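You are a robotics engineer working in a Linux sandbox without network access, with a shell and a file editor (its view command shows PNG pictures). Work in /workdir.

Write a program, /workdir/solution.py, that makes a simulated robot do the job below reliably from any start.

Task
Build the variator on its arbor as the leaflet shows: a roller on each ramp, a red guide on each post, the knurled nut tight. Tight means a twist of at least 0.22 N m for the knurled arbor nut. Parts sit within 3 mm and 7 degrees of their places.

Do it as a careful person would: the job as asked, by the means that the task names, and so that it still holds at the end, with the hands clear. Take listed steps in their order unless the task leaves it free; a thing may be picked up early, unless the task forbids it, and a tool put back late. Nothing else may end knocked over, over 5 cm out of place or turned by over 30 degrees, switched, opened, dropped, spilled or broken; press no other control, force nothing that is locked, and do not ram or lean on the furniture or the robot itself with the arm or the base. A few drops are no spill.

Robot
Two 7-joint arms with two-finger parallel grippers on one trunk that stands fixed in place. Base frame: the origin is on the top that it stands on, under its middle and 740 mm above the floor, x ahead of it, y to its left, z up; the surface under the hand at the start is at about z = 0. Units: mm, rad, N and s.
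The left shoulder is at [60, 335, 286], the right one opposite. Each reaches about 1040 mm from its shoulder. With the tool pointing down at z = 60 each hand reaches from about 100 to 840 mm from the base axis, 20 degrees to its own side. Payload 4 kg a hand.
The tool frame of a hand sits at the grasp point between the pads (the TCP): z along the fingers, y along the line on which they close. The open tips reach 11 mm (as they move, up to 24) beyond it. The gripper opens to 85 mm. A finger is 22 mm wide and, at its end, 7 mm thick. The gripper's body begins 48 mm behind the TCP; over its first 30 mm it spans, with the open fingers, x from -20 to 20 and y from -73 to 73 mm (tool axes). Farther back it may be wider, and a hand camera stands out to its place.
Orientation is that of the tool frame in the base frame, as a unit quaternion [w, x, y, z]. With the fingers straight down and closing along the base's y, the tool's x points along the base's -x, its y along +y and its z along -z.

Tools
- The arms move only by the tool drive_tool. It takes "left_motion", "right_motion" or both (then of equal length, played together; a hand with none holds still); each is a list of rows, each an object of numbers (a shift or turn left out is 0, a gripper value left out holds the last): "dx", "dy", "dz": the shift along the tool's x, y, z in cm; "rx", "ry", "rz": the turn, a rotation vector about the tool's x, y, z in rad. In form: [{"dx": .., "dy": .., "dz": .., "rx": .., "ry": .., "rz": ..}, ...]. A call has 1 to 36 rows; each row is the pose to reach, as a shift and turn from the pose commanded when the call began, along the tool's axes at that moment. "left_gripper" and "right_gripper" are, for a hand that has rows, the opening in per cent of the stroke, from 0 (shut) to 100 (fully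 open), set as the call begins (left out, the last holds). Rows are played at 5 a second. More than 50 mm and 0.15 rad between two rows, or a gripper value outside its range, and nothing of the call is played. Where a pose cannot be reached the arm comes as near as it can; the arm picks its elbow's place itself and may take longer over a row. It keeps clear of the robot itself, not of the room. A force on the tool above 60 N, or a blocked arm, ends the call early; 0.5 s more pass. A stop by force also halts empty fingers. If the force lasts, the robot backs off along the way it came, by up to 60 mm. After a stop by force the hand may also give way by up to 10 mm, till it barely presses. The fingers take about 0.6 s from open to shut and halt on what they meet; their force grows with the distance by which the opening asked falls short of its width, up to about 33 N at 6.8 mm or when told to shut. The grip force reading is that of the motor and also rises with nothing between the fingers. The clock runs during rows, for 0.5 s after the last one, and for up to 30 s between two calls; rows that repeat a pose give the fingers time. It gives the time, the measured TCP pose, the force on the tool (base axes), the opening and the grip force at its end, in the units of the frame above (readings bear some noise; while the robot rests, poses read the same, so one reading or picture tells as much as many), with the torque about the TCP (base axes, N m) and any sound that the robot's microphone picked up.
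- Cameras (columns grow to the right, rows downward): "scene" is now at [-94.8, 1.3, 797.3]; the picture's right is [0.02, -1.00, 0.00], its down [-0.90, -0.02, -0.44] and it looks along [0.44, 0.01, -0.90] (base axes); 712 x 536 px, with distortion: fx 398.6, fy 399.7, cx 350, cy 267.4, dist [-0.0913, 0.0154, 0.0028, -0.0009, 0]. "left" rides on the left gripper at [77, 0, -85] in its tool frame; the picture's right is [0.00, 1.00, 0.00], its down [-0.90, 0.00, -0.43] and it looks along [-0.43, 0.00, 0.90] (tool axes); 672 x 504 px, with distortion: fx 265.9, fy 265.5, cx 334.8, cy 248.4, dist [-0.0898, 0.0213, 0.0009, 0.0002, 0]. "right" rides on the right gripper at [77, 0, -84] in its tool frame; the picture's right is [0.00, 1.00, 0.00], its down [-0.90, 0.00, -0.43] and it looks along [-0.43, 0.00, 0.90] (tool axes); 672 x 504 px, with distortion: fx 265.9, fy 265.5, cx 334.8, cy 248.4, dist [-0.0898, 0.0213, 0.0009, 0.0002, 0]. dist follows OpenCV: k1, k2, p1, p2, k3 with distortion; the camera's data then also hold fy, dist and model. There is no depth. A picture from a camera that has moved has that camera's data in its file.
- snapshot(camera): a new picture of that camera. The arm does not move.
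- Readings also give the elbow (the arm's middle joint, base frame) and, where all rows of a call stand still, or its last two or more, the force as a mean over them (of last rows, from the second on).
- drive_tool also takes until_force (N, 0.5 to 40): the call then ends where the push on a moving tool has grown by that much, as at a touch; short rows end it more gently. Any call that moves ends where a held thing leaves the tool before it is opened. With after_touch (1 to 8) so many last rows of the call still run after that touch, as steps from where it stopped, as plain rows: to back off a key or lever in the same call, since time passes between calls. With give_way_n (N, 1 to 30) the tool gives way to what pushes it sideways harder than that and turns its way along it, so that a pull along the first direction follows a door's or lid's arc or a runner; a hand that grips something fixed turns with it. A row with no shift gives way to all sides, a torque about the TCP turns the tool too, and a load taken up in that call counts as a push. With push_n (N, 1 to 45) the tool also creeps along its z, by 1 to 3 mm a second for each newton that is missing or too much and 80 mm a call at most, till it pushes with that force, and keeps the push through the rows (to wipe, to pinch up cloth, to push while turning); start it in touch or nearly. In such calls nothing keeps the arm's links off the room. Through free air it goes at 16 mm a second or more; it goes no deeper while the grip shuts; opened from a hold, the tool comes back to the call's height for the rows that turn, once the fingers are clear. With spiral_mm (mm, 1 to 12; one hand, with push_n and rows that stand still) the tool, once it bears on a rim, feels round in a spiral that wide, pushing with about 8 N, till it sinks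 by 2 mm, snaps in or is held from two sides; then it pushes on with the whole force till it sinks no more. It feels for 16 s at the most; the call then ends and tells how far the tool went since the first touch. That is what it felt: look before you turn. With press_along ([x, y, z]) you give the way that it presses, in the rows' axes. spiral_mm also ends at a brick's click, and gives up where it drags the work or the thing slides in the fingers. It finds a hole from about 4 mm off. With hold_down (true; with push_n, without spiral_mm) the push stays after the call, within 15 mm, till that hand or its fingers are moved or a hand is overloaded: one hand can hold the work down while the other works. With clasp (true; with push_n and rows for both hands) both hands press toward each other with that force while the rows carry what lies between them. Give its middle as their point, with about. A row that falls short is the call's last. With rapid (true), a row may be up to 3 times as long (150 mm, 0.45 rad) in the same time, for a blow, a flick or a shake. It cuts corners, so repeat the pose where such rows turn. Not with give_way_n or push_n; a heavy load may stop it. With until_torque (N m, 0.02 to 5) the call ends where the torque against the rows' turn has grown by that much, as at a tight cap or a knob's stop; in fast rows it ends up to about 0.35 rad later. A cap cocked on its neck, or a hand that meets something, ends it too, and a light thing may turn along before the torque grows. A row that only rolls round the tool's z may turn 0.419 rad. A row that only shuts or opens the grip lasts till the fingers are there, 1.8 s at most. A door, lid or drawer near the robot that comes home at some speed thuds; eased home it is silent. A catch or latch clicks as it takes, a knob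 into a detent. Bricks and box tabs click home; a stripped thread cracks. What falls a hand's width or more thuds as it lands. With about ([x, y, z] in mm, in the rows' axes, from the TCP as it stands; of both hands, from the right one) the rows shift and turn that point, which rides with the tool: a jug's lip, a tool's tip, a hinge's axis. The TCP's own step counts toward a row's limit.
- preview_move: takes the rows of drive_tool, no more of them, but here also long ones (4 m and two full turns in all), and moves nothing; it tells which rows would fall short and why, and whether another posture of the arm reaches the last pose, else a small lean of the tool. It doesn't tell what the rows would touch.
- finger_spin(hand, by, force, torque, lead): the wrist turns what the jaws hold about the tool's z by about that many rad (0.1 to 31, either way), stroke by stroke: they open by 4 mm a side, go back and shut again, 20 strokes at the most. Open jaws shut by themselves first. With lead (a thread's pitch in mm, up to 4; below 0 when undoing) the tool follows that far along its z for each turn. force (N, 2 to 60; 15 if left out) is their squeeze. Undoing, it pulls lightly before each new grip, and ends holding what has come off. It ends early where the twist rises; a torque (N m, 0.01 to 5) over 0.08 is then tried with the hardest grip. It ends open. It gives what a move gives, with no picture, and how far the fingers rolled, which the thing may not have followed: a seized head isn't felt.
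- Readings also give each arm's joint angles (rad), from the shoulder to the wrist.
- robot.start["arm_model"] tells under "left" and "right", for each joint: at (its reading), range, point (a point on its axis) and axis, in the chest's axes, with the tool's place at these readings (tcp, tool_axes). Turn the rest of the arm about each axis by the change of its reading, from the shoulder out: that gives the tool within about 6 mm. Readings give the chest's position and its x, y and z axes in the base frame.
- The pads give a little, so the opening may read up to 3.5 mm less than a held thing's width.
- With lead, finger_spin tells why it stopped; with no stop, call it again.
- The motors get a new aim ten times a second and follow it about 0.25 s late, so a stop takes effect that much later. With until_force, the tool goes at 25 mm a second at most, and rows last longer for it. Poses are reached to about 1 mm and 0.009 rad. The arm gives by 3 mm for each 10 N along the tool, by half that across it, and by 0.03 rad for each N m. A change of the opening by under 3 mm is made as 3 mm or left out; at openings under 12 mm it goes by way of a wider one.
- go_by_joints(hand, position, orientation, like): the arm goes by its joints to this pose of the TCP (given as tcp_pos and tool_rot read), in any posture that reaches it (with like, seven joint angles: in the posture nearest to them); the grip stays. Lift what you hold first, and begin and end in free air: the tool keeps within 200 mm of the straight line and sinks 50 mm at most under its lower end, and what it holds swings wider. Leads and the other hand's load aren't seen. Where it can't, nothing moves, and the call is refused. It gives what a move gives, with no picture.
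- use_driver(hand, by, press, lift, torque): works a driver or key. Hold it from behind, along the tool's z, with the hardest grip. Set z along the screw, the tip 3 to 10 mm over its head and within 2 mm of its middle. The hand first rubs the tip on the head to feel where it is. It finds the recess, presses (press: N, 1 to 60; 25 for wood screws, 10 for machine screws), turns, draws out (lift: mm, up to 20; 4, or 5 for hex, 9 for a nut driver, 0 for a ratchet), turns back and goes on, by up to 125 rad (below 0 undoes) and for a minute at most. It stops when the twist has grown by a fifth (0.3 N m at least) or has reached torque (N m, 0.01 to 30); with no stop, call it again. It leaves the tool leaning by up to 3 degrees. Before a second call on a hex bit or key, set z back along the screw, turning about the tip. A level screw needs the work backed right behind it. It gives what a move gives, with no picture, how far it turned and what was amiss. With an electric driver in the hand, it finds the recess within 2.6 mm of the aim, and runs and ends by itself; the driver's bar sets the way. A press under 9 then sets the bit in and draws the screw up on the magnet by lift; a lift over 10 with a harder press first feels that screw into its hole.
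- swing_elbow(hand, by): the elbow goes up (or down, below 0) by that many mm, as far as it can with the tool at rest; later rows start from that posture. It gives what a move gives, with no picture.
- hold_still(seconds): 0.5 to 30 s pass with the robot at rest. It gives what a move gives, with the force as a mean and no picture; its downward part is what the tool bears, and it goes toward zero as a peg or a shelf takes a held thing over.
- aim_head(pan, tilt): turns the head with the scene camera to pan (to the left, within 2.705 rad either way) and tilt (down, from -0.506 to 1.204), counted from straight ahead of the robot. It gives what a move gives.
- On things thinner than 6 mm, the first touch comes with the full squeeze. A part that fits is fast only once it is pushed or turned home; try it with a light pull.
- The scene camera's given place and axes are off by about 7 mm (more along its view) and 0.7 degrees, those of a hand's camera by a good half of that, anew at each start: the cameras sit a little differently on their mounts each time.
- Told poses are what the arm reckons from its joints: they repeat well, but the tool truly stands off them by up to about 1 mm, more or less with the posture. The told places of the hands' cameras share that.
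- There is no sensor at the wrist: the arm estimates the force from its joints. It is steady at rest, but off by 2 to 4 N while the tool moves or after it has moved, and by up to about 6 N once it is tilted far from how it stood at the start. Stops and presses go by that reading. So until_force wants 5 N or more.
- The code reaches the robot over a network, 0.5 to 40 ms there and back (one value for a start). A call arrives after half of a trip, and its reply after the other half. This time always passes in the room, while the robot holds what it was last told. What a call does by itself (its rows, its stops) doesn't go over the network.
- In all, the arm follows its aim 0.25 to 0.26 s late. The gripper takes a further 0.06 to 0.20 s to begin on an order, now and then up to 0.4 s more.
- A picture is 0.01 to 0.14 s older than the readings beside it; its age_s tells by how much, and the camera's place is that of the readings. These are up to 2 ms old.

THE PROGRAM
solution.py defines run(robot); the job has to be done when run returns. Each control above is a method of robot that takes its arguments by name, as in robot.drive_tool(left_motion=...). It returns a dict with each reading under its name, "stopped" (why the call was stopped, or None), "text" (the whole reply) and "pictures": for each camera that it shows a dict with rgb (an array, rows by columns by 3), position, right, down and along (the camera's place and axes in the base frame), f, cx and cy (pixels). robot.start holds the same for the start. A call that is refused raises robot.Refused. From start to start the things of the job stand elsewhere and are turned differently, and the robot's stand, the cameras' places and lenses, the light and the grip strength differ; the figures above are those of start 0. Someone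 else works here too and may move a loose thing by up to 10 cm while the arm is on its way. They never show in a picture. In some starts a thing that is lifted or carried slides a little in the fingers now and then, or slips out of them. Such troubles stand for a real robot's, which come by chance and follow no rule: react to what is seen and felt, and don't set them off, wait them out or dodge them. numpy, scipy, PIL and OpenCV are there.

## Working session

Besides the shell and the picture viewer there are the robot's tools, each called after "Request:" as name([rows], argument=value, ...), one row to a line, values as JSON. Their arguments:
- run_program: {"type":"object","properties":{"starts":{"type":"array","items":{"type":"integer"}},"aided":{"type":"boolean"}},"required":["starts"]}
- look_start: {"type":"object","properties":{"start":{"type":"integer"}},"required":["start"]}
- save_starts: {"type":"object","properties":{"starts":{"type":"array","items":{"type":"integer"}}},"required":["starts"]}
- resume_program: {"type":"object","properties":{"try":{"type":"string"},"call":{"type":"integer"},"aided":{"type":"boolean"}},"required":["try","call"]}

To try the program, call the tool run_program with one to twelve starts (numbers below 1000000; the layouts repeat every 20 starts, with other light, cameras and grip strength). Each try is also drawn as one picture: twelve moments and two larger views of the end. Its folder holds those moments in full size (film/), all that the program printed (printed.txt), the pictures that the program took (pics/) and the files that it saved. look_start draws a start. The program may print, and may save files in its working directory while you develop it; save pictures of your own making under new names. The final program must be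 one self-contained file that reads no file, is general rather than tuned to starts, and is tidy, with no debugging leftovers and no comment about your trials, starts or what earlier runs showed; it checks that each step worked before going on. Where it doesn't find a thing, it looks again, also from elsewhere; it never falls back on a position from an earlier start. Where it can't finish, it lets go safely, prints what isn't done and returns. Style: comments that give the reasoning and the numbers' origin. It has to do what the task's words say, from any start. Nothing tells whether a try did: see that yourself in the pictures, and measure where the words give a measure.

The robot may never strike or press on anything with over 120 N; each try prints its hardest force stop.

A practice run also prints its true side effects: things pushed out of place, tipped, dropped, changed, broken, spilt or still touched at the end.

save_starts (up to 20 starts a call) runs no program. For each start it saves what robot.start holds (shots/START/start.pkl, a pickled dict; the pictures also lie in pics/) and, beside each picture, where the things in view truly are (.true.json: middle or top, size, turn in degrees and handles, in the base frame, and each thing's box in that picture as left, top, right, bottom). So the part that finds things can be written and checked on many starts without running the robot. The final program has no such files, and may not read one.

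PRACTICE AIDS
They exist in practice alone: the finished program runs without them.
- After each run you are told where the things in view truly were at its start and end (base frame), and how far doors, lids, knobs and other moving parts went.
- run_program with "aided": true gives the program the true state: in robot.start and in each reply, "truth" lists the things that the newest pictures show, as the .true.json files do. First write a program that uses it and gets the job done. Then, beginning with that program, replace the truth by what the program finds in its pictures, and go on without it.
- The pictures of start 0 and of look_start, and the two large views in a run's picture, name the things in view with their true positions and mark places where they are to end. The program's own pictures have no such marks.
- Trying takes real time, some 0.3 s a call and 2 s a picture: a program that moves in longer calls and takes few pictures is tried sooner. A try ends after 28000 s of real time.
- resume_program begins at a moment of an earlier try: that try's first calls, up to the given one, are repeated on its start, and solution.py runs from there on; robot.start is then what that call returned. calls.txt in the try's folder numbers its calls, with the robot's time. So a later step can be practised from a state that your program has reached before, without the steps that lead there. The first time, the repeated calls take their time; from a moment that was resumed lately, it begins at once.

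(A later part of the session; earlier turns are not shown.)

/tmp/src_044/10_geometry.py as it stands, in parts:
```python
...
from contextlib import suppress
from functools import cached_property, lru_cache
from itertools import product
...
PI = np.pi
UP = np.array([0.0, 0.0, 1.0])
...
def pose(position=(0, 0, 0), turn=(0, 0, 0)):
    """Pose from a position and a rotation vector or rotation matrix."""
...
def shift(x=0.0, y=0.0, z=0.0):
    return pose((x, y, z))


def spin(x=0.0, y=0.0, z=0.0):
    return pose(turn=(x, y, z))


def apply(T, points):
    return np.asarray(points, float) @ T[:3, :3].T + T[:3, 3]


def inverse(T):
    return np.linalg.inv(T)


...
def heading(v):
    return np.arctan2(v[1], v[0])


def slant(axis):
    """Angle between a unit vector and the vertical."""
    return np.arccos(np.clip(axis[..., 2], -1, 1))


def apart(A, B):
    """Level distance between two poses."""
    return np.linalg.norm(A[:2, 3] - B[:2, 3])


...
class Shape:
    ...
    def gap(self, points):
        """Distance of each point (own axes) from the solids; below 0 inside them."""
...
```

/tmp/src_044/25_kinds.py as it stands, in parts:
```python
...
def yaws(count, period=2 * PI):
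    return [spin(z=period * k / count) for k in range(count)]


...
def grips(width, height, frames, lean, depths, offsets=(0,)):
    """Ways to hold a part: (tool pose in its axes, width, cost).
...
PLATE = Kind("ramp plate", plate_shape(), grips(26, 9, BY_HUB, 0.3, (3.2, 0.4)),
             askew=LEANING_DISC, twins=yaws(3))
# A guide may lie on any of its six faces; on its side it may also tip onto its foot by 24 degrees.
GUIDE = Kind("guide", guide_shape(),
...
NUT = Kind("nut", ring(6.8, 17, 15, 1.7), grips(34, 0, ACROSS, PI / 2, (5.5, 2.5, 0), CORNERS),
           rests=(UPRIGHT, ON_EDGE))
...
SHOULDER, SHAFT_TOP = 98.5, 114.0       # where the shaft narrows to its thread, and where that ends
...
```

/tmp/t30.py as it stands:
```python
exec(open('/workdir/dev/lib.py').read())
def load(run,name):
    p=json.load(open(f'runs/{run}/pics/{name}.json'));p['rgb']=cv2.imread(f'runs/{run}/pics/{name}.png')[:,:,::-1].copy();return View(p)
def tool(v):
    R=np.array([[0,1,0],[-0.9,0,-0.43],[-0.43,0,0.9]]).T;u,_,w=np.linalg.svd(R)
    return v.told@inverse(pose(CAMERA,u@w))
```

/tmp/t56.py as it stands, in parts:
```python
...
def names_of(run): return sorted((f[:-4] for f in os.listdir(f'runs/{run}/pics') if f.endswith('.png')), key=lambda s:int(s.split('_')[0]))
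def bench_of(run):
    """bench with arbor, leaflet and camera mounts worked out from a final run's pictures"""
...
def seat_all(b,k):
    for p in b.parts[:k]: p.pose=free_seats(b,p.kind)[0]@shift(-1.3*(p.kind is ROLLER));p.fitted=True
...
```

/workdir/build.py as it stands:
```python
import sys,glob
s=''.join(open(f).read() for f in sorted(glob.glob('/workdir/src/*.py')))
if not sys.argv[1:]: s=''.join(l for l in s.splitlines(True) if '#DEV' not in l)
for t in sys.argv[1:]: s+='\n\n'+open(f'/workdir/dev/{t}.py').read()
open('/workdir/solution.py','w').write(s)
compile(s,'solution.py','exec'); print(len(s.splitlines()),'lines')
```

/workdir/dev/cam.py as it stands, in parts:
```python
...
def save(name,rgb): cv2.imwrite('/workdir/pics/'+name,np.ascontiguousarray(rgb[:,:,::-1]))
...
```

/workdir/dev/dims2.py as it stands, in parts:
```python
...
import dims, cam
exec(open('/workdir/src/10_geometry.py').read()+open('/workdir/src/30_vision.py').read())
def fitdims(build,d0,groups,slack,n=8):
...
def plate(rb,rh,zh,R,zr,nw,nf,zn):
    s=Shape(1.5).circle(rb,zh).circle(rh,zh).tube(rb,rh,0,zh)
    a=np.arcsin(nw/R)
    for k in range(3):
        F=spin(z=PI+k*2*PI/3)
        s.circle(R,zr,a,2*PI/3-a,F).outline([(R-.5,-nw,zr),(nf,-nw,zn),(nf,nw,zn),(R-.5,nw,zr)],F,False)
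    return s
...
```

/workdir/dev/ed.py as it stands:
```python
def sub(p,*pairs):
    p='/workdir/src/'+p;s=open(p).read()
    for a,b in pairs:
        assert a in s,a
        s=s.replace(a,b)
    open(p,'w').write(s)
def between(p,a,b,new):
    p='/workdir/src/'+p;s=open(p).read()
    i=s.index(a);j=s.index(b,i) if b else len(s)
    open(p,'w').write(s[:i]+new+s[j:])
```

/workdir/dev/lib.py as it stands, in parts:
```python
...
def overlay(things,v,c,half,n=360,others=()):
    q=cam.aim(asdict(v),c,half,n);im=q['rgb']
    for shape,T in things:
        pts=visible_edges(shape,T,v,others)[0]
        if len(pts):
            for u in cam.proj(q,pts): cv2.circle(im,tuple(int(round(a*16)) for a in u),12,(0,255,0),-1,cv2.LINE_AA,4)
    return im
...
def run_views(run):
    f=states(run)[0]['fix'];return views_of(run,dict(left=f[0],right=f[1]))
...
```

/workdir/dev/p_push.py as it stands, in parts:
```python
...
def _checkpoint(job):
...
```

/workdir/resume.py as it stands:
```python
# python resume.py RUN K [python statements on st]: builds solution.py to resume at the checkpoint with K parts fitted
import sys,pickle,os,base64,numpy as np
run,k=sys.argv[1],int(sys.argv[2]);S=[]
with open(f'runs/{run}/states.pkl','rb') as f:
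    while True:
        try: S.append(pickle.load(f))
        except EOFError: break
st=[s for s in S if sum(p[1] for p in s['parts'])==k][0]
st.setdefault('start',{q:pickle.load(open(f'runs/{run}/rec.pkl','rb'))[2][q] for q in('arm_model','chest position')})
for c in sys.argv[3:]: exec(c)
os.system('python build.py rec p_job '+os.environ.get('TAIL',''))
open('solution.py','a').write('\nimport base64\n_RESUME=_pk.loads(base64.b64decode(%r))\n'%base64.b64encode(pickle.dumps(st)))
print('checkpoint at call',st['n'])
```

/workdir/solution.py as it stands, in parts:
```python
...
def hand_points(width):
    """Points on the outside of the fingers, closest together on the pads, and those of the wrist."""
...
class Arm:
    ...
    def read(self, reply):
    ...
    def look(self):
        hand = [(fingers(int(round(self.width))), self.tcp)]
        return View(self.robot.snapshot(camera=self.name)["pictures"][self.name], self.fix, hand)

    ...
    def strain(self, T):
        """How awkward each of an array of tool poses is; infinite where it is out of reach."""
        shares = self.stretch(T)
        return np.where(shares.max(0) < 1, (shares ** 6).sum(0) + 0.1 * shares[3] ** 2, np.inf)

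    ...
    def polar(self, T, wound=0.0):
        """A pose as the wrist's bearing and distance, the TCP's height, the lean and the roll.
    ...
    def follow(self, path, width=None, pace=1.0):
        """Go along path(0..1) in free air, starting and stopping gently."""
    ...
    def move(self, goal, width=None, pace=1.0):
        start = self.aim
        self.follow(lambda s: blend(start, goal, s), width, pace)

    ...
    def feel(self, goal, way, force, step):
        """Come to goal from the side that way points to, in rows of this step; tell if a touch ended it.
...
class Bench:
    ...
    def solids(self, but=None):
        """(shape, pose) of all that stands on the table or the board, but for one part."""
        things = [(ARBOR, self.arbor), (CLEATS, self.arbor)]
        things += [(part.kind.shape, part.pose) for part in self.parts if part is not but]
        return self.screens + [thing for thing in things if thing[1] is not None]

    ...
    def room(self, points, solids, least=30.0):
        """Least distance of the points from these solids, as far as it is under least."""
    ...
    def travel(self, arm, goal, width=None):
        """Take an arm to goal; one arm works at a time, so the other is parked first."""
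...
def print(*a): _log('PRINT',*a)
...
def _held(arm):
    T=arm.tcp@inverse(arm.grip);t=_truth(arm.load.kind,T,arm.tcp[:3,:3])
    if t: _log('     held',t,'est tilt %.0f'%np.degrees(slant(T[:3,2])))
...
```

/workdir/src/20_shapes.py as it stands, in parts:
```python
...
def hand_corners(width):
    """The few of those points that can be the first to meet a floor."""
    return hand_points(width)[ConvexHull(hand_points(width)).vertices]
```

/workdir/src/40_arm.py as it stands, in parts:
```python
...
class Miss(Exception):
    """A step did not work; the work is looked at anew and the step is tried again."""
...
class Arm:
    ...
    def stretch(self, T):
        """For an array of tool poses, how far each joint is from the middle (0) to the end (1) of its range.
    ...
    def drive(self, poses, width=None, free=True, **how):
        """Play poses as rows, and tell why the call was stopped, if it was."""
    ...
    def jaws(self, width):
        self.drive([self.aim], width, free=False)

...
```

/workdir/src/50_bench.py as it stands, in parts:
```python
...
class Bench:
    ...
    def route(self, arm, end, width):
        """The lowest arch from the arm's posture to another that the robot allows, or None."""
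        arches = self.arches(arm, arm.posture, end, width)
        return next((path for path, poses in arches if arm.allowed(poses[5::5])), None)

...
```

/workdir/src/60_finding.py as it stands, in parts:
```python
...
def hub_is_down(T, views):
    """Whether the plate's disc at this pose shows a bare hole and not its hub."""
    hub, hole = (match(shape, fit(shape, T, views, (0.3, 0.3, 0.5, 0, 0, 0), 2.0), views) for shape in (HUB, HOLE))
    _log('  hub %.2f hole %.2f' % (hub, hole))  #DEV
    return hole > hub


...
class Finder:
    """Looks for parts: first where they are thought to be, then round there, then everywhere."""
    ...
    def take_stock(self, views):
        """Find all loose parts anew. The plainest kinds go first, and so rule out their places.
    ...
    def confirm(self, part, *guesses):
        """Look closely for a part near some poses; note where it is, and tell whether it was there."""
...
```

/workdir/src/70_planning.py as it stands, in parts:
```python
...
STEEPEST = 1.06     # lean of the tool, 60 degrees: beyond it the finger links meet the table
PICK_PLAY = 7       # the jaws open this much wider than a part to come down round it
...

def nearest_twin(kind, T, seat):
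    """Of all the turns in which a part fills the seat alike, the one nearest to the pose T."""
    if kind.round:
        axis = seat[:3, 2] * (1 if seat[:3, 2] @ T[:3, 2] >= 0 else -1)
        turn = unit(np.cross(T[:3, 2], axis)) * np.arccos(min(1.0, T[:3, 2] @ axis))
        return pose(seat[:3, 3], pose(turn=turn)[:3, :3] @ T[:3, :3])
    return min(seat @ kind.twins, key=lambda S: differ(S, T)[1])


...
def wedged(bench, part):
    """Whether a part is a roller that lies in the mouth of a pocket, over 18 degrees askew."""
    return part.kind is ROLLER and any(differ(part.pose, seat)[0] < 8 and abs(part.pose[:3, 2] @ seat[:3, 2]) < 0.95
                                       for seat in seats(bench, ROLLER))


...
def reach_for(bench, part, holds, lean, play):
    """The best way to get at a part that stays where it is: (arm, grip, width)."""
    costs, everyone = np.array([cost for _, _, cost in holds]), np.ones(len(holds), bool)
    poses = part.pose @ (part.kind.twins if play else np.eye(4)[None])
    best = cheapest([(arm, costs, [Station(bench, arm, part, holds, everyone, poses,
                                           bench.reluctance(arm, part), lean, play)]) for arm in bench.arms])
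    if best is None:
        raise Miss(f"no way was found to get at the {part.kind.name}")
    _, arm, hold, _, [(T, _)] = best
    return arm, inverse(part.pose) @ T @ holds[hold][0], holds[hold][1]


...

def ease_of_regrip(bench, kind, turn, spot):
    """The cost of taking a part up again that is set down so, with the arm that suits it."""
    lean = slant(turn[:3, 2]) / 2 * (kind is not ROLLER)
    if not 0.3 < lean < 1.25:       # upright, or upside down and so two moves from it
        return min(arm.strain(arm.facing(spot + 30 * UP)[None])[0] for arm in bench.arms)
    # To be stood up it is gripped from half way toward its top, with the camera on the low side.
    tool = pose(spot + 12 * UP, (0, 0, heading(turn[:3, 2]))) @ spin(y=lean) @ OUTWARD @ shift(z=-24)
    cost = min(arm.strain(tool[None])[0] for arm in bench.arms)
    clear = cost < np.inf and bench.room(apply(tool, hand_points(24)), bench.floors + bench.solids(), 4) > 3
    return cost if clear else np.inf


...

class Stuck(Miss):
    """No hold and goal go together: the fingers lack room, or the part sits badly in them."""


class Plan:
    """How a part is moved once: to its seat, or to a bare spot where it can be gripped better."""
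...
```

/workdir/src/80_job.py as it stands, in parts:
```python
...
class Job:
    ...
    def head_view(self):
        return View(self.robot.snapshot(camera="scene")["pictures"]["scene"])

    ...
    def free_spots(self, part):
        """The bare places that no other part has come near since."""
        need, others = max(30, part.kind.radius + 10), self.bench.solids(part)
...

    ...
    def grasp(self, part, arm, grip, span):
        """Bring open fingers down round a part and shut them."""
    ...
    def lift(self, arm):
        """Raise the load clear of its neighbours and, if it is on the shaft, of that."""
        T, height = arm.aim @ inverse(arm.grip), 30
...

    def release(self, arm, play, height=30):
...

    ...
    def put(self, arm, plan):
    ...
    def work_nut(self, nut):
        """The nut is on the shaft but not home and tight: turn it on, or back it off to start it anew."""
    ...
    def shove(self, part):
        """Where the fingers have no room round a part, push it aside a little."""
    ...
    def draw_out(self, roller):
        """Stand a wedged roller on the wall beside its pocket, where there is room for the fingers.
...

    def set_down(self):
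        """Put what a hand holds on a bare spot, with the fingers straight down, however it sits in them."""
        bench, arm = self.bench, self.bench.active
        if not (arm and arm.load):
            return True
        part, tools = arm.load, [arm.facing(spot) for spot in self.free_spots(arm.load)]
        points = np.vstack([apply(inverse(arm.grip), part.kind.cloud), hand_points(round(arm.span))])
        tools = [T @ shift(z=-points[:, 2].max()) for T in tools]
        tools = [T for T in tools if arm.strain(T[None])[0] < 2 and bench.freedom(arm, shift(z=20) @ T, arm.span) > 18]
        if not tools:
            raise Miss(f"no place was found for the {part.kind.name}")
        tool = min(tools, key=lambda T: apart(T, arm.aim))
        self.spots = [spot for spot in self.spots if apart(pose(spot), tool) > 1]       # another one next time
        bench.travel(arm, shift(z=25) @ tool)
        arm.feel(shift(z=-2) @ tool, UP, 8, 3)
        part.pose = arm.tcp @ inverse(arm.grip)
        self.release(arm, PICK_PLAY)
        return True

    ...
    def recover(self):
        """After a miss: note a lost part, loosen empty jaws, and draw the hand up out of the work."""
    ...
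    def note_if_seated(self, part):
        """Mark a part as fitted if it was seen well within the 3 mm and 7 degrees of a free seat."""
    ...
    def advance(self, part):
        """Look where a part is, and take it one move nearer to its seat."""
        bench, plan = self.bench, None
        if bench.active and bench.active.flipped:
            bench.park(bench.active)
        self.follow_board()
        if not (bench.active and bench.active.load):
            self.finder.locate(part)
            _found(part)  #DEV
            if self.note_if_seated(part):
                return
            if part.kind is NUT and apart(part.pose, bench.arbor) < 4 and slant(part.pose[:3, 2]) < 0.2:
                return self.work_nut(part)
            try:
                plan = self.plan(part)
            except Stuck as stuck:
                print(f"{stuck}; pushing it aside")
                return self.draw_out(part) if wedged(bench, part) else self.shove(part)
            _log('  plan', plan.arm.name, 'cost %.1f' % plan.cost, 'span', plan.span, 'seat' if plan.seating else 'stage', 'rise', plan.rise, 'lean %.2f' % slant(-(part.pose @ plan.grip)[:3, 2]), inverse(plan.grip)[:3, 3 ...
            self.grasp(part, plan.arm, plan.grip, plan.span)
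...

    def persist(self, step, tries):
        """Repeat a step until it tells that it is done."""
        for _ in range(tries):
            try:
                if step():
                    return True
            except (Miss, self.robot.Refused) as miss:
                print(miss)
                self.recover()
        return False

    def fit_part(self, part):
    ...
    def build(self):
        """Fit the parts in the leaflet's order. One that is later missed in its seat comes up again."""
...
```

```bash
cd /workdir && python - <<'E'
exec(open('/workdir/dev/ed.py').read())
sub('60_finding.py',('''    return hole > hub
''','''    return hole > 1.5 * hub         # with the hub up, the bore's lower edge still makes up to 0.8 of its match
'''))
sub('25_kinds.py',('''# A guide may lie on any''','''# Upside down, the plate is wider than the jaws open, but for the corners between two notches: they lie
# 72 mm apart and 28 mm from its middle. The tool leans outward, so that it can turn the plate on edge.
BY_CORNERS = grips(72, 1.7, [shift(28.1) @ spin(y=lean) @ spin(z=PI) for lean in (0.75, 0.6)], 0, (4.5, 3.5), (2, 3.5))
# A guide may lie on any'''))
sub('70_planning.py',('''def ease_of_regrip(''','''def page_turn(bench, arm, spots):
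    """The tool's path that lays down a plate held by its corners: from standing on its far edge to 20 degrees."""
    def path(hinge, share):
        upright = spin(y=-PI / 2) @ shift(45.2, 0, -1.7)
        corners = apply(upright, (28.1, 0, 1.7))
        return hinge @ pose(apply(spin(y=-1.2 * share), corners) - corners) @ upright @ arm.grip

    hinges = [pose(spot) @ yaw @ shift(35) for spot, yaw in product(spots, yaws(16))]
    ends = [np.array([shift(z=30) @ path(hinge, 0), path(hinge, 1)]) for hinge in hinges]
    costs = [arm.strain(tools).max() + apart(hinge, bench.arbor) / 700 for hinge, tools in zip(hinges, ends)]
    others = bench.solids(arm.load)
    for best in np.argsort(costs)[:np.isfinite(costs).sum()]:
        hand = np.vstack([apply(T, hand_points(85)) for T in ends[best]])
        lying = apply(hinges[best] @ shift(-45, 0, 15), PLATE.cloud)
        if bench.room(np.vstack([hand, lying]), bench.floors, 6) >= 6 and bench.room(np.vstack([hand, lying]), others) > 25:
            return partial(path, hinges[best])
    raise Stuck("no place was found to turn the ramp plate over")


def ease_of_regrip('''))
sub('10_geometry.py',('import cached_property, lru_cache','import cached_property, lru_cache, partial'))
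sub('80_job.py',('''    def set_down(self):''','''    def turn_over(self, plate):
        """Stand an overturned plate on its edge at a bare spot, and lay it down hub up, as one turns a page."""
        bench = self.bench
        arm, *hold = reach_for(bench, plate, BY_CORNERS, STEEPEST, PICK_PLAY)
        _log('  corners', arm.name, inverse(hold[0]) @ [28.1, 0, 1.7, 1], slant(-hold[0][:3, 2]))  #DEV
        self.grasp(plate, arm, *hold)
        arm.load = plate
        path = page_turn(bench, arm, self.free_spots(plate))
        arm.move(shift(z=90) @ arm.aim, pace=0.15)
        arm.look(); _held(arm); self.head_view()  #DEV
        bench.travel(arm, shift(z=30) @ path(0))
        arm.look(); _held(arm); self.head_view()  #DEV
        arm.feel(shift(z=-1) @ path(0), UP, 8, 3)
        arm.look(); _held(arm); _log(arm.force, arm.tcp[:3, 3] - path(0)[:3, 3])  #DEV
        arm.follow(lambda s: path(s / 2), pace=0.15)  #DEV
        arm.look(); _held(arm); _log(arm.force, arm.width); self.head_view()  #DEV
        arm.follow(lambda s: path(0.5 + s / 2), pace=0.15)
        arm.look(); _held(arm); _log(arm.force, arm.width); self.head_view()  #DEV
        self.release(arm, PICK_PLAY)
        self.head_view()  #DEV
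        raise SystemError  #DEV

    def set_down(self):'''),
('''            if self.note_if_seated(part):
                return
''','''            if part.overturned:
                return self.turn_over(part)
            if self.note_if_seated(part):
                return
'''))
E
cat > resume2.py <<'E'
# python resume2.py RUN K ACTIVE [stmts on st, b]: as resume.py, for a run of a final build (state worked out from its pictures)
exec(open('/tmp/t56.py').read())
import base64
_log=lambda *a:0
run,k,active=sys.argv[1],int(sys.argv[2]),sys.argv[3]
b,V=bench_of(run);f=f'/tmp/s_{run}.pkl'
if not os.path.exists(f):
    N=names_of(run);fd=Finder(b);fd.take_stock([V(n) for h in('right','left') for n in [n for n in N if h in n][9:14]])
    pickle.dump(([p.pose for p in b.parts],fd.survey.bare_spots),open(f,'wb'))
P,spots=pickle.load(open(f,'rb'))
for p,T in zip(b.parts,P): p.pose=T
seat_all(b,k)
for c in sys.argv[4:]: exec(c)
st=dict(arbor=b.arbor,board=b.board,leaflet=b.leaflet,fix=[a.fix for a in b.arms],active=active,parts=[(p.pose,p.fitted,0) for p in b.parts],spots=spots,ruler=b.ruler,start={q:b.arms[0].robot.start[q] for q in('arm_model','chest position')})
os.system('python build.py rec p_job '+os.environ.get('TAIL',''))
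open('solution.py','a').write('\nimport base64\n_RESUME=_pk.loads(base64.b64decode(%r))\n'%base64.b64encode(pickle.dumps(st)))
print(len(spots),'spots',[p.kind.name for p in b.parts if p.pose is None])
E
cp /tmp/t56.py dev/t56.py; cp /tmp/t30.py dev/t30.py
python resume2.py 044_start242 9 left "b.parts[9].pose=shift(360,11,20)"; awk '$1>780 && $1<815 {printf "%s:%s:%s ",$1,$2,substr($4,1,4)}' runs/044_start242/calls.txt
cat > /tmp/t60.py <<'E'
exec(open('/tmp/t56.py').read())
b,V=bench_of('044_start242');P,spots=pickle.load(open('/tmp/s_044_start242.pkl','rb'))
for p,T in zip(b.parts,P): p.pose=T
seat_all(b,9);plate=b.parts[9]
class F(Finder):
    def close_ups(s,*a): return s.views
f=F(b);f.views=[V(f'{n}_left') for n in (821,824,827)];f.confirm(plate,shift(360,11,20))
arm,grip,span=reach_for(b,plate,BY_CORNERS,STEEPEST,PICK_PLAY);print(arm.name,arm.polar(plate.pose@grip),grip)
E
python /tmp/t60.py
```

```text
2320 lines
43 spots []
781:919.7:snap 782:945.5:prev 783:949.4:driv 784:949.4:snap 785:949.5:prev 786:950.8:driv 787:950.9:snap 788:950.9:prev 789:952.3:driv 790:952.3:snap 791:954.9:prev 792:959.2:driv 793:959.2:prev 794:959.2:snap 795:960.5:driv 796:962.4:driv 797:963.5:driv 798:964.6:driv 799:966.8:driv 800:966.8:snap 801:967.1:prev 802:968.7:driv 803:968.7:snap 804:968.8:prev 805:970.1:driv 806:970.1:snap 807:970.2:prev 808:971.5:driv 809:971.5:snap 810:974.4:prev 811:977.1:driv 812:977.1:prev 813:977.1:snap 814:978.4:driv   hub 0.09 hole 0.84Traceback (most recent call last):
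  File "/tmp/t60.py", line 8, in <module>
    arm,grip,span=reach_for(b,plate,BY_CORNERS,STEEPEST,PICK_PLAY);print(arm.name,arm.polar(plate.pose@grip),grip)
                  ~~~~~~~~~^^^^^^^^^^^^^^^^^^^^^^^^^^^^^^^^^^^^^^^
  File "src", line 1591, in reach_for
Miss: no way was found to get at the ramp plate
```

```bash
cd /workdir && sed -i '$d' /tmp/t60.py && cat >> /tmp/t60.py <<'E'
print(np.degrees(heading(plate.pose[:3,0])))
for g,w,c in BY_CORNERS:
    print('self %.1f %.1f'%tuple(PLATE.shape.gap(apply(g,hand_points(w))).min() for w in(72,79)),'low %.1f'%(apply(g,hand_corners(72))[:,2].min()+8),[ '%.0f'%b.room(apply(plate.pose@T@g,hand_points(79)),b.solids(plate)) for T in PLATE.twins])
for arm in b.arms:
  for g in (BY_CORNERS[0][0],BY_CORNERS[-1][0]): print(arm.name,arm.stretch(plate.pose@PLATE.twins@g).T)
E
python /tmp/t60.py
```

```text
  hub 0.09 hole 0.84
77.43526509190517
self 0.5 3.8 low 0.3 ['-4', '18', '30']
self 0.5 3.9 low 1.3 ['-3', '18', '30']
self 1.0 3.7 low 1.0 ['-4', '18', '30']
self 0.2 3.8 low 2.0 ['-4', '18', '30']
self 0.7 3.0 low 0.9 ['-2', '17', '30']
self 0.4 2.9 low 1.8 ['-2', '17', '30']
self 1.1 3.8 low 1.7 ['-3', '17', '30']
self 0.2 3.8 low 2.6 ['-2', '17', '30']
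left [[0.55 0.35 0.74 1.19 0.08 0.2 ]
 [0.4  0.29 0.62 1.14 0.87 0.01]
 [0.84 0.88 0.02 1.26 0.46 0.  ]]
left [[0.55 0.51 0.69 1.1  0.15 0.19]
 [0.42 0.44 0.58 1.07 0.8  0.03]
 [0.67 0.59 0.01 1.27 0.46 0.  ]]
right [[0.83 0.83 0.12 1.16 0.62 0.  ]
 [0.93 0.29 1.16 1.23 0.82 0.65]
 [0.1  0.03 0.39 1.06 0.17 0.  ]]
right [[0.67 0.56 0.1  1.16 0.6  0.  ]
 [0.84 0.58 1.13 1.24 0.75 0.54]
 [0.03 0.12 0.36 1.02 0.21 0.  ]]
```

```bash
cd /workdir && python - <<'E'
exec(open('/workdir/dev/ed.py').read())
between('25_kinds.py','BY_CORNERS = ','# A guide may lie on any','''PIVOT = shift(28.1, 0, 1.7)
BY_CORNERS = grips(72, 0, [PIVOT @ spin(y=0.6) @ shift(-2) @ T for T in yaws(2)], 0, (4.5, 3))
''')
between('70_planning.py','''        upright = spin(y=-PI / 2)''','''    hinges = ''','''        corners = hinge @ spin(y=-1.2 * share) @ shift(z=28.1 + 45.2)
        return corners @ spin(y=1.6 * share - PI / 2) @ inverse(PIVOT) @ arm.grip

''')
E
cat >> /tmp/t60.py <<'E'
arm,grip,span=reach_for(b,plate,BY_CORNERS,STEEPEST,PICK_PLAY);print(arm.name,arm.polar(plate.pose@grip),grip)
E
python /tmp/t60.py | tail -18
```

```text
self 0.7 3.0 low 0.9 ['-2', '17', '30']
self 1.0 3.8 low 2.1 ['-3', '17', '30']
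left [[0.55 0.51 0.69 0.18 0.15 0.19]
 [0.42 0.44 0.58 0.21 0.81 0.03]
 [0.68 0.59 0.01 0.02 0.46 0.  ]]
left [[0.55 0.51 0.69 1.1  0.15 0.19]
 [0.42 0.44 0.58 1.07 0.81 0.03]
 [0.68 0.6  0.01 1.27 0.46 0.  ]]
right [[0.67 0.56 0.1  0.12 0.6  0.  ]
 [0.84 0.57 1.13 0.04 0.75 0.54]
 [0.03 0.12 0.36 0.27 0.21 0.  ]]
right [[0.68 0.56 0.1  1.16 0.6  0.  ]
 [0.84 0.58 1.13 1.24 0.75 0.54]
 [0.03 0.12 0.36 1.02 0.21 0.  ]]
right [  0.42 496.04  32.69   0.55   0.24   1.16] [[ -0.41  -0.87   0.28 -16.6 ]
 [ -0.71   0.5    0.49 -28.75]
 [ -0.56   0.    -0.83  12.69]
 [  0.     0.     0.     1.  ]]
```

```bash
cd /workdir && python - <<'E'
exec(open('/workdir/dev/ed.py').read())
sub('70_planning.py',('inverse(PIVOT) @ arm.grip\n\n','inverse(pivot) @ arm.grip\n\n    pivot = min(PLATE.twins @ PIVOT, key=lambda T: apart(T, arm.grip))\n'))
E
cat >> /tmp/t60.py <<'E'
arm.grip,arm.load=grip,plate;t=time.process_time();p=page_turn(b,arm,spots);print(time.process_time()-t)
for s in (0,.5,1): print(arm.polar(p(s)),(p(s)@inverse(grip))[:3,3])
E
python /tmp/t60.py | tail -4; python resume2.py 044_start242 9 left "b.parts[9].pose=shift(360,11,20)"
```

```text
0.17807001899999975
[  0.94 665.96  90.39   0.57  -0.79  -0.63] [450.  477.7  57.2]
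[  0.94 665.68  79.67   0.45  -0.62  -0.63] [450.   430.7   44.62]
[  0.96 684.52  47.53   0.33  -0.47  -0.61] [450.   398.3   12.02]
2321 lines
43 spots []
```

Request:
resume_program(try="044_start242", call=790, aided=true)

```text
start 242: the program ran to its end; ended at 995 s after 36 calls; force stops 0; side effects: none; picture: runs/051_start242/film.png
truly, at the start (base frame, mm): brass spacer middle [265.0, 280.0, 23.0], turned -90.0 degrees; drive boss middle [179.0, 144.0, 12.0], turned 86.0 degrees; variator pulley middle [395.0, 330.0, 33.0], turned -90.0 degrees; roller weight middle [255.0, 10.0, 21.0], turned -90.0 degrees; roller weight middle [255.0, -45.0, 21.0], turned -90.0 degrees; roller weight middle [255.0, -100.0, 21.0], turned -90.0 degrees; roller weight middle [310.0, 10.0, 21.0], turned -90.0 degrees; roller weight middle [310.0, -45.0, 21.0], turned -90.0 degrees; roller weight middle [310.0, -100.0, 21.0], turned -90.0 degrees; ramp plate middle [415.0, -30.0, 26.0], turned -90.0 degrees; slide guide middle [283.0, -197.0, 21.0], turned -130.0 degrees; slide guide middle [341.0, -197.0, 21.0], turned 125.0 degrees; slide guide middle [489.0, -135.0, 21.0], turned 136.0 degrees; arbor washer middle [435.0, -135.0, 22.0], turned -90.0 degrees; knurled arbor nut middle [199.0, 415.0, 14.0], turned 25.0 degrees; variator leaflet middle [613.0, 101.0, 133.0], turned -91.0 degrees
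truly, at the end (base frame, mm): drive boss middle [360.0, 141.0, 74.0], turned -21.0 degrees; variator pulley middle [360.0, 141.0, 78.0], turned -88.0 degrees; roller weight middle [359.0, 166.0, 77.0], turned -91.0 degrees; roller weight middle [339.0, 127.0, 77.0], turned 31.0 degrees; roller weight middle [361.0, 116.0, 77.0], turned -89.0 degrees; roller weight middle [338.0, 153.0, 77.0], turned -30.0 degrees; roller weight middle [382.0, 129.0, 77.0], turned -28.0 degrees; ramp plate middle [471.0, -306.0, 6.0], turned -23.0 degrees; slide guide middle [283.0, -197.0, 21.0], turned -130.0 degrees; slide guide middle [341.0, -197.0, 21.0], turned 125.0 degrees; slide guide middle [489.0, -135.0, 21.0], turned 136.0 degrees; arbor washer middle [435.0, -135.0, 22.0], turned -90.0 degrees; knurled arbor nut middle [199.0, 415.0, 14.0], turned 25.0 degrees; variator leaflet middle [613.0, 101.0, 133.0], turned -91.0 degrees; variator arbor middle [360.0, 140.0, 63.0], turned -90.0 degrees; variator parts board middle [350.0, 140.0, 13.0], turned -90.0 degrees
.py", line 2169, in advance
    return self.turn_over(part)
           ~~~~~~~~~~~~~~^^^^^^
  File "solution.py", line 2088, in turn_over
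    raise SystemError  #DEV
    ^^^^^^^^^^^^^^^^^
SystemError

calls 35 real 79 s cpu 10 s
```

```bash
cd /workdir && head -30 runs/051_start242/log.txt | cut -c1-190; cat > /tmp/t61.py <<'E'
exec(open('/tmp/t56.py').read())
run=sys.argv[1];N=[n for n in names_of(run) if 'scene' not in n][-6:];S=[n for n in names_of(run) if 'scene' in n][-2:]
I=[cv2.resize(load(run,n).rgb,(420,315)) for n in N+S]
cam.save('a.png',np.vstack([np.hstack(I[:4]),np.hstack(I[4:])]))
E
python /tmp/t61.py 051_start242
```

```text
[0 953s] CHECKPOINT 9 missing [] cpu 1
[10 958s]   hub 0.11 hole 0.85
[10 958s] FOUND ramp plate [360.21  11.33  20.  ] tilt 0 yaw 77.5 m 0.69 true-est [-0.21 -0.33 -7.88] tilt 180 yaw 47.0
[10 958s]   corners left [-32.79 -24.34  35.74   1.  ] 0.5999999999999995
[14 968s]   hover [-1.52  1.13  0.  ] score 0.44
[17 972s]   grip [ 0.27 -0.61  0.51] width 71.6 72 [1.1 1.  1.6]
[19 977s]      held true-est [ 5.22 -0.34  5.52] tilt 180 yaw 47.0 est tilt 0
[23 981s]      held true-est [4.36 0.91 5.99] tilt 90 yaw -23.0 est tilt 90
[26 984s]      held true-est [3.99 0.52 6.5 ] tilt 90 yaw -23.0 est tilt 90
[26 984s] [0.8 0.6 1.9] [-0.91 -0.69  0.2 ]
[28 988s]      held true-est [25.04  1.05 14.61] tilt 54 yaw -23.0 est tilt 79
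[28 988s] [ 1.1  2.2 -2.1] 71.6
[31 992s]      held true-est [45.42  0.56  5.98] tilt 21 yaw -23.0 est tilt 67
[31 992s] [-0.4  2.1  0.1] 71.6
[35 995s] Traceback (most recent call last):
  File "solution.py", line 2314, in run
    try: _run(robot)
         ~~~~^^^^^^^
  File "solution.py", line 2238, in run
    job.build()
    ~~~~~~~~~^^
  File "solution.py", line 2226, in build
    if not self.fit_part(part):
           ~~~~~~~~~~~~~^^^^^^
  File "solution.py", line 2210, in fit_part
    if self.persist(lambda: self.advance(part) or part.fitted, 10):
       ~~~~~~~~~~~~^^^^^^^^^^^^^^^^^^^^^^^^^^^^^^^^^^^^^^^^^^^^^^^
  File "solution.py", line 2198, in persist
    if step():
       ~~~~^^
```

View /workdir/pics/a.png

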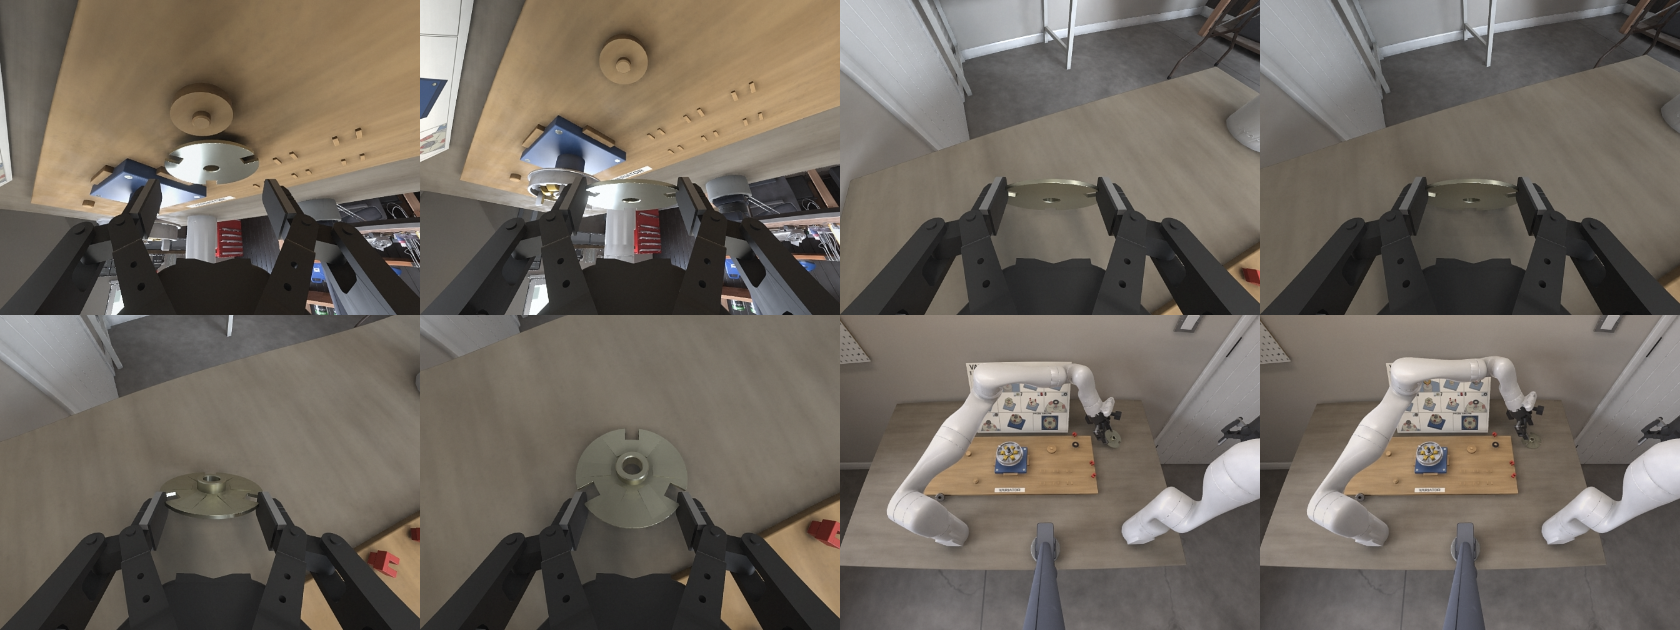

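```bash
cd /workdir && python - <<'E'
exec(open('/workdir/dev/ed.py').read())
between('70_planning.py','def page_turn(','def ease_of_regrip(','''def page_turn(bench, arm, spots):
    """The tool's path that lays down a plate held by its corners, and the plate's pose after it.

    The plate starts standing on its far edge, turns between the pads, and is let go 20 degrees short of flat."""
    def path(lying, share):
        corners = lying @ shift(-45.2) @ spin(z=PI) @ spin(y=-1.2 * share) @ shift(z=45.2 + PIVOT[0, 3])
        return corners @ spin(y=1.6 * share - PI / 2) @ inverse(pivot) @ arm.grip

    pivot, others = min(PLATE.twins @ PIVOT, key=lambda T: apart(T, arm.grip)), bench.solids(arm.load)
    places = [pose(spot) @ yaw @ shift(15) for spot, yaw in product(spots, yaws(16))]
    ends = [np.array([shift(z=30) @ path(T, 0), path(T, 1), shift(z=30) @ path(T, 1)]) for T in places]
    costs = [arm.strain(tools).max() + apart(T, arm.aim) / 350 for T, tools in zip(places, ends)]
    for best in np.argsort(costs)[:np.isfinite(costs).sum()]:
        points = np.vstack([apply(T, hand_points(85)) for T in ends[best]] + [apply(places[best], PLATE.cloud + 9 * UP)])
        if bench.room(points, bench.floors) > 6 and bench.room(points, others) > 25:
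            return partial(path, places[best]), places[best]
    raise Stuck("no place was found to turn the ramp plate over")


''')
sub('70_planning.py',('''class Stuck(Miss):
    """No hold and goal go together: the fingers lack room, or the part sits badly in them."""


''',''),('''def nearest_twin(''','''class Stuck(Miss):
    """No hold and goal go together: the fingers lack room, or the part sits badly in them."""


def nearest_twin('''),('raise Miss(f"no way was found to get at','raise Stuck(f"no way was found to get at'))
between('80_job.py','    def turn_over(','    def set_down(','''    def turn_over(self, arm):
        """Stand the overturned plate on its edge at a bare spot and lay it down hub up, as one turns a page."""
        path, lying = page_turn(self.bench, arm, self.free_spots(arm.load))
        self.bench.travel(arm, shift(z=30) @ path(0))
        arm.feel(shift(z=-1) @ path(0), UP, 8, 3)
        arm.follow(path, pace=0.15)
        _log('  turned over', lying[:3, 3], arm.force)  #DEV
        arm.load.pose = lying
        self.release(arm, PICK_PLAY)

''')
between('80_job.py','''            if part.overturned:
                return self.turn_over(part)''','    def persist(','''            if not part.overturned and self.note_if_seated(part):
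                return
            if part.kind is NUT and apart(part.pose, bench.arbor) < 4 and slant(part.pose[:3, 2]) < 0.2:
                return self.work_nut(part)
            try:
                if part.overturned:
                    arm, *hold = reach_for(bench, part, BY_CORNERS, STEEPEST, PICK_PLAY)
                else:
                    plan = self.plan(part)
                    arm, *hold = plan.arm, plan.grip, plan.span
                    _log('  plan', plan.arm.name, 'cost %.1f' % plan.cost, 'span', plan.span, 'seat' if plan.seating else 'stage', 'rise', plan.rise, 'lean %.2f' % slant(-(part.pose @ plan.grip)[:3, 2]), inverse(plan.grip)[:3, 3])  #DEV
            except Stuck as stuck:
                print(f"{stuck}; pushing it aside")
                return self.draw_out(part) if wedged(bench, part) else self.shove(part)
            self.grasp(part, arm, *hold)
            arm.load = part
            self.lift(arm)
            _held(arm)  #DEV
        arm = bench.active
        try:
            if part.overturned:
                return self.turn_over(arm)
            # A seat is so narrow that the hold counts as it really turned out.
            self.put(arm, plan if plan and not plan.seating else self.plan(part, arm))
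        except Stuck as stuck:
            print(f"{stuck}; setting it down")
            self.set_down()

''')
E
grep -h -A14 -E "DROP (pulley|ramp)" runs/*/log.txt | grep -E "DROP (pul|ramp)|FOUND (pul|ramp)" | cut -c1-150; echo; cat runs/*/printed.txt runs/*/log.txt | grep -o "the [a-z ]* has slipped" | sort | uniq -c;  cat runs/*/log.txt | grep -o "DROP [a-z]*" | sort | uniq -c
```

```text
[554 604s] DROP ramp plate share 0.57 [389.29  27.42 155.3 ] arbor [361.2   89.81]
[593 655s] FOUND ramp plate [455.6  -42.25  20.  ] tilt 0 yaw 60.8 m 0.70 true-est [-0.6   1.25 -7.88] tilt 180 yaw 151.0
[611 676s] FOUND ramp plate [455.44 -42.47  20.  ] tilt 0 yaw 60.9 m 0.71 true-est [-0.44  1.47 -7.88] tilt 180 yaw 151.0
[185 224s] DROP pulley share 0.49 [382.9  186.67 107.9 ] arbor [359.96  90.49]
[215 263s] FOUND pulley [382.47 187.8   15.2 ] tilt 12 yaw 121.3 m 0.79 true-est [-0.01  0.13  0.23] tilt 13 yaw -89.0
[241 301s] FOUND pulley [359.23  91.27  57.  ] tilt 0 yaw -0.0 m 0.84 true-est [-0.23 -1.27  1.  ] tilt 0 yaw -90.0

      5 the drive boss has slipped
     13 the guide has slipped
      6 the nut has slipped
      9 the pulley has slipped
      8 the ramp plate has slipped
     20 the roller has slipped
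     12 the spacer has slipped
      3 the washer has slipped
      4 DROP drive
      4 DROP guide
      2 DROP nut
      1 DROP pulley
      1 DROP ramp
     12 DROP roller
      6 DROP spacer
      1 DROP washer
```

```bash
cd /workdir && for f in runs/*/log.txt; do awk -v f=$f '/(pulley|plate) has slipped/{w=1} w&&/FOUND/{print substr(f,6,13),$0;w=0}' $f; done | cut -c1-160; grep -l -E "(pulley|plate) has slipped" runs/*/printed.txt
```

```text
025_start118/ [217 272s] FOUND pulley [367.07 196.27  13.86] tilt 11 yaw 134.4 m 0.65 true-est [-1.46 -0.65  1.48] tilt 9 yaw -74.0
025_start118/ [529 563s] FOUND ramp plate [359.81  90.05  84.22] tilt 0 yaw -0.9 m 0.30 true-est [ -9.81 -10.05  21.9 ] tilt 45 yaw -80.0
027_start120/ [593 655s] FOUND ramp plate [455.6  -42.25  20.  ] tilt 0 yaw 60.8 m 0.70 true-est [-0.6   1.25 -7.88] tilt 180 yaw 151.0
027_start125/ [215 263s] FOUND pulley [382.47 187.8   15.2 ] tilt 12 yaw 121.3 m 0.79 true-est [-0.01  0.13  0.23] tilt 13 yaw -89.0
027_start135/ [536 572s] FOUND ramp plate [415.33 -29.03  20.  ] tilt 0 yaw 0.5 m 0.86 true-est [ 0.67 -0.97  0.12] tilt 0 yaw -90.0
027_start137/ [689 744s] FOUND ramp plate [411.42 -55.81  20.74] tilt 12 yaw -1.0 m 0.82 true-est [-0.16 -0.4   0.51] tilt 11 yaw -92.0
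runs/029_start200/printed.txt
runs/029_start206/printed.txt
runs/032_start230/printed.txt
runs/032_start232/printed.txt
runs/032_start233/printed.txt
runs/044_start242/printed.txt
```

```bash
cd /workdir && cat > dev/p_redrop.py <<'E'
# development only: lets go of the next part again and again near the stack, to practise the recovery
_put0=Job.put; _rng=np.random.default_rng(int(_tm.time())%1000); _left=[7]
class _Dropped(Exception): pass
def _put(self,arm,plan):
    b=self.bench;part=arm.load
    if _left[0] and plan.seating:
        height=SHAFT_TOP+12-apply(plan.goal,part.kind.cloud)[:,2].min()
        path=b.route(arm,arm.polar(shift(z=height)@plan.goal@arm.grip),arm.width)
        if path:
            _left[0]-=1;far=_rng.uniform(6,65)
            share=next(s for s in np.linspace(0.3,1,71) if apart(path(s)@inverse(arm.grip),b.arbor)<far or s==1)
            arm.follow(lambda s:path(s*share))
            _log('DROP',part.kind.name,'share %.2f'%share,(arm.tcp@inverse(arm.grip)-b.arbor)[:3,3])
            arm.drive([path(min(1,share+0.02)),path(min(1,share+0.04))],arm.span+6);arm.jaws(0)
            self.recover();raise _Dropped()
    return _put0(self,arm,plan)
Job.put=_put
def _build(self):
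    part=next(p for p in self.bench.parts if not p.fitted)
    while True:
        try: return _log('RESULT',self.fit_part(part),'drops left',_left)
        except _Dropped: _checkpoint(self)
Job.build=_build
E
TAIL=p_redrop python resume.py 031_start210 9
```

```text
2336 lines
checkpoint at call 481
```

Request:
resume_program(try="031_start210", call=481, aided=true)

```text
start 210: the program ran to its end; ended at 2552 s after 1156 calls; force stops 0; side effects: none; picture: runs/052_start210/film.png
truly, at the start (base frame, mm): brass spacer middle [265.0, 230.0, 23.0], turned -90.0 degrees; drive boss middle [214.0, 210.0, 29.0], turned 36.0 degrees; variator pulley middle [395.0, 280.0, 33.0], turned -90.0 degrees; roller weight middle [255.0, -40.0, 21.0], turned -90.0 degrees; roller weight middle [255.0, -95.0, 21.0], turned -90.0 degrees; roller weight middle [255.0, -150.0, 21.0], turned -90.0 degrees; roller weight middle [310.0, -40.0, 21.0], turned -90.0 degrees; roller weight middle [310.0, -95.0, 21.0], turned -90.0 degrees; roller weight middle [310.0, -150.0, 21.0], turned -90.0 degrees; ramp plate middle [415.0, -80.0, 26.0], turned -90.0 degrees; slide guide middle [181.0, 14.0, 9.0], turned -38.0 degrees; slide guide middle [299.0, 0.0, 21.0], turned -143.0 degrees; slide guide middle [537.0, -217.0, 6.0], turned 31.0 degrees; arbor washer middle [435.0, -185.0, 22.0], turned -90.0 degrees; knurled arbor nut middle [179.0, 351.0, 8.0], turned 13.0 degrees; variator leaflet middle [609.0, 95.0, 133.0], turned -90.0 degrees
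truly, at the end (base frame, mm): drive boss middle [363.0, 84.0, 74.0], turned 2.0 degrees; variator pulley middle [363.0, 85.0, 78.0], turned -91.0 degrees; roller weight middle [363.0, 110.0, 77.0], turned -92.0 degrees; roller weight middle [341.0, 97.0, 77.0], turned 149.0 degrees; roller weight middle [384.0, 71.0, 77.0], turned -31.0 degrees; roller weight middle [385.0, 96.0, 77.0], turned -151.0 degrees; roller weight middle [341.0, 72.0, 77.0], turned -151.0 degrees; roller weight middle [363.0, 60.0, 77.0], turned -92.0 degrees; ramp plate middle [372.0, 14.0, 55.0], turned -132.0 degrees; slide guide middle [181.0, 14.0, 9.0], turned -38.0 degrees; slide guide middle [301.0, -6.0, 21.0], turned -143.0 degrees; slide guide middle [537.0, -217.0, 6.0], turned 31.0 degrees; arbor washer middle [436.0, -192.0, 22.0], turned -90.0 degrees; knurled arbor nut middle [179.0, 351.0, 8.0], turned 13.0 degrees
calls 1155 real 5772 s cpu 3451 s
```

```bash
cd /workdir && grep -E "DROP|FOUND|PRINT|RESULT|turned over|hub|Error|shove" runs/052_start210/log.txt | cut -c1-150
```

```text
[10 541s]   hub 0.72 hole 0.43
[10 541s] FOUND ramp plate [417.12 -86.6   20.  ] tilt 0 yaw -0.4 m 0.78 true-est [-0.12  0.6   0.12] tilt 0 yaw -90.0
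[20 552s] DROP ramp plate share 0.61 [ 26.42 -57.92 157.1 ]
[42 574s] PRINT The ramp plate is not where it was; looking round there.
[60 621s]   hub 0.10 hole 0.85
[60 621s] FOUND ramp plate [376.61 -33.75  20.  ] tilt 0 yaw 85.9 m 0.68 true-est [-0.61  0.75 -7.88] tilt 180 yaw 56.0
[76 656s]   turned over [ 307.61 -340.39    0.  ] [-1.1 -0.9  0.5]
[88 665s]   hub 0.68 hole 0.35
[88 665s] FOUND ramp plate [ 306.02 -341.3     0.  ] tilt 0 yaw 45.3 m 0.76 true-est [-0.02  1.3   0.12] tilt 0 yaw -165.0
[98 679s] DROP ramp plate share 0.81 [  8.73 -35.48 152.2 ]
[120 702s] PRINT The ramp plate is not where it was; looking round there.
[129 724s] PRINT Looking for the ramp plate all over the bench.
[170 818s] PRINT the ramp plate was not found
[172 835s] PRINT Looking for the ramp plate all over the bench.
[225 908s] PRINT the ramp plate was not found
[227 925s] PRINT Looking for the ramp plate all over the bench.
[268 989s] PRINT the ramp plate was not found
[270 1006s] PRINT Looking for the ramp plate all over the bench.
[323 1078s] PRINT the ramp plate was not found
[325 1096s] PRINT Looking for the ramp plate all over the bench.
[375 1170s] PRINT the ramp plate was not found
[377 1188s] PRINT Looking for the ramp plate all over the bench.
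[430 1260s] PRINT the ramp plate was not found
[432 1279s] PRINT Looking for the ramp plate all over the bench.
[482 1353s] PRINT the ramp plate was not found
[484 1371s] PRINT Looking for the ramp plate all over the bench.
[537 1447s] PRINT the ramp plate was not found
[539 1466s] PRINT Looking for the ramp plate all over the bench.
[580 1532s] PRINT the ramp plate was not found
[582 1551s] PRINT Looking for the ramp plate all over the bench.
[635 1627s] PRINT the ramp plate was not found
[637 1644s] PRINT Looking for the ramp plate all over the bench.
[687 1720s] PRINT the ramp plate was not found
[689 1739s] PRINT Looking for the ramp plate all over the bench.
[742 1814s] PRINT the ramp plate was not found
[744 1832s] PRINT Looking for the ramp plate all over the bench.
[785 1896s] PRINT the ramp plate was not found
[787 1914s] PRINT Looking for the ramp plate all over the bench.
[840 1987s] PRINT the ramp plate was not found
[842 2002s] PRINT Looking for the ramp plate all over the bench.
[892 2076s] PRINT the ramp plate was not found
[894 2092s] PRINT Looking for the ramp plate all over the bench.
[947 2166s] PRINT the ramp plate was not found
[949 2182s] PRINT Looking for the ramp plate all over the bench.
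[999 2261s] PRINT the ramp plate was not found
[1001 2278s] PRINT Looking for the ramp plate all over the bench.
[1054 2353s] PRINT the ramp plate was not found
[1056 2371s] PRINT Looking for the ramp plate all over the bench.
[1097 2438s] PRINT the ramp plate was not found
[1099 2456s] PRINT Looking for the ramp plate all over the bench.
[1152 2530s] PRINT the ramp plate was not found
[1153 2548s] RESULT False drops left [5]
[1155 2552s] PRINT Not fitted: ramp plate, guide, guide, guide, washer, nut
```

```bash
cd /workdir && cat > /tmp/t62.py <<'E'
exec(open('/workdir/dev/lib.py').read())
import itertools
def records(run,stop=175):
    out=[]
    with open(f'{run}/rec.pkl','rb') as f:
        while len(out)<stop:
            try: out.append(pickle.load(f))
            except EOFError: break
    return out
run='runs/052_start210';V=run_views(run);R=records(run)
for n in V:
    if 100<n<130: print(n,V[n].cam,[(x['centre'],x['tilt'],x['yaw']) for x in R[n][2].get('truth',[]) if 'plate' in x['name']])
K=[n for n in V if 100<n<130 and V[n].cam!='scene']
I=[overlay([],V[n],np.array((368,35,60.)),85,330) for n in K]
I+=[I[0]*0]*(10-len(I))
cam.save('a.png',np.vstack([np.hstack(I[:5]),np.hstack(I[5:10])]))
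E
python /tmp/t62.py
```

```text
102 scene [([372.0, 14.0, 55.0], 64, -132.0)]
105 left [([372.0, 14.0, 55.0], 64, -132.0)]
108 left [([372.0, 14.0, 55.0], 64, -132.0)]
111 left [([372.0, 14.0, 55.0], 64, -132.0)]
114 left [([372.0, 14.0, 55.0], 64, -132.0)]
117 left [([372.0, 14.0, 55.0], 64, -132.0)]
120 left [([372.0, 14.0, 55.0], 64, -132.0)]
123 left [([372.0, 14.0, 55.0], 64, -132.0)]
126 left [([372.0, 14.0, 55.0], 64, -132.0)]
129 left [([372.0, 14.0, 55.0], 64, -132.0)]
```

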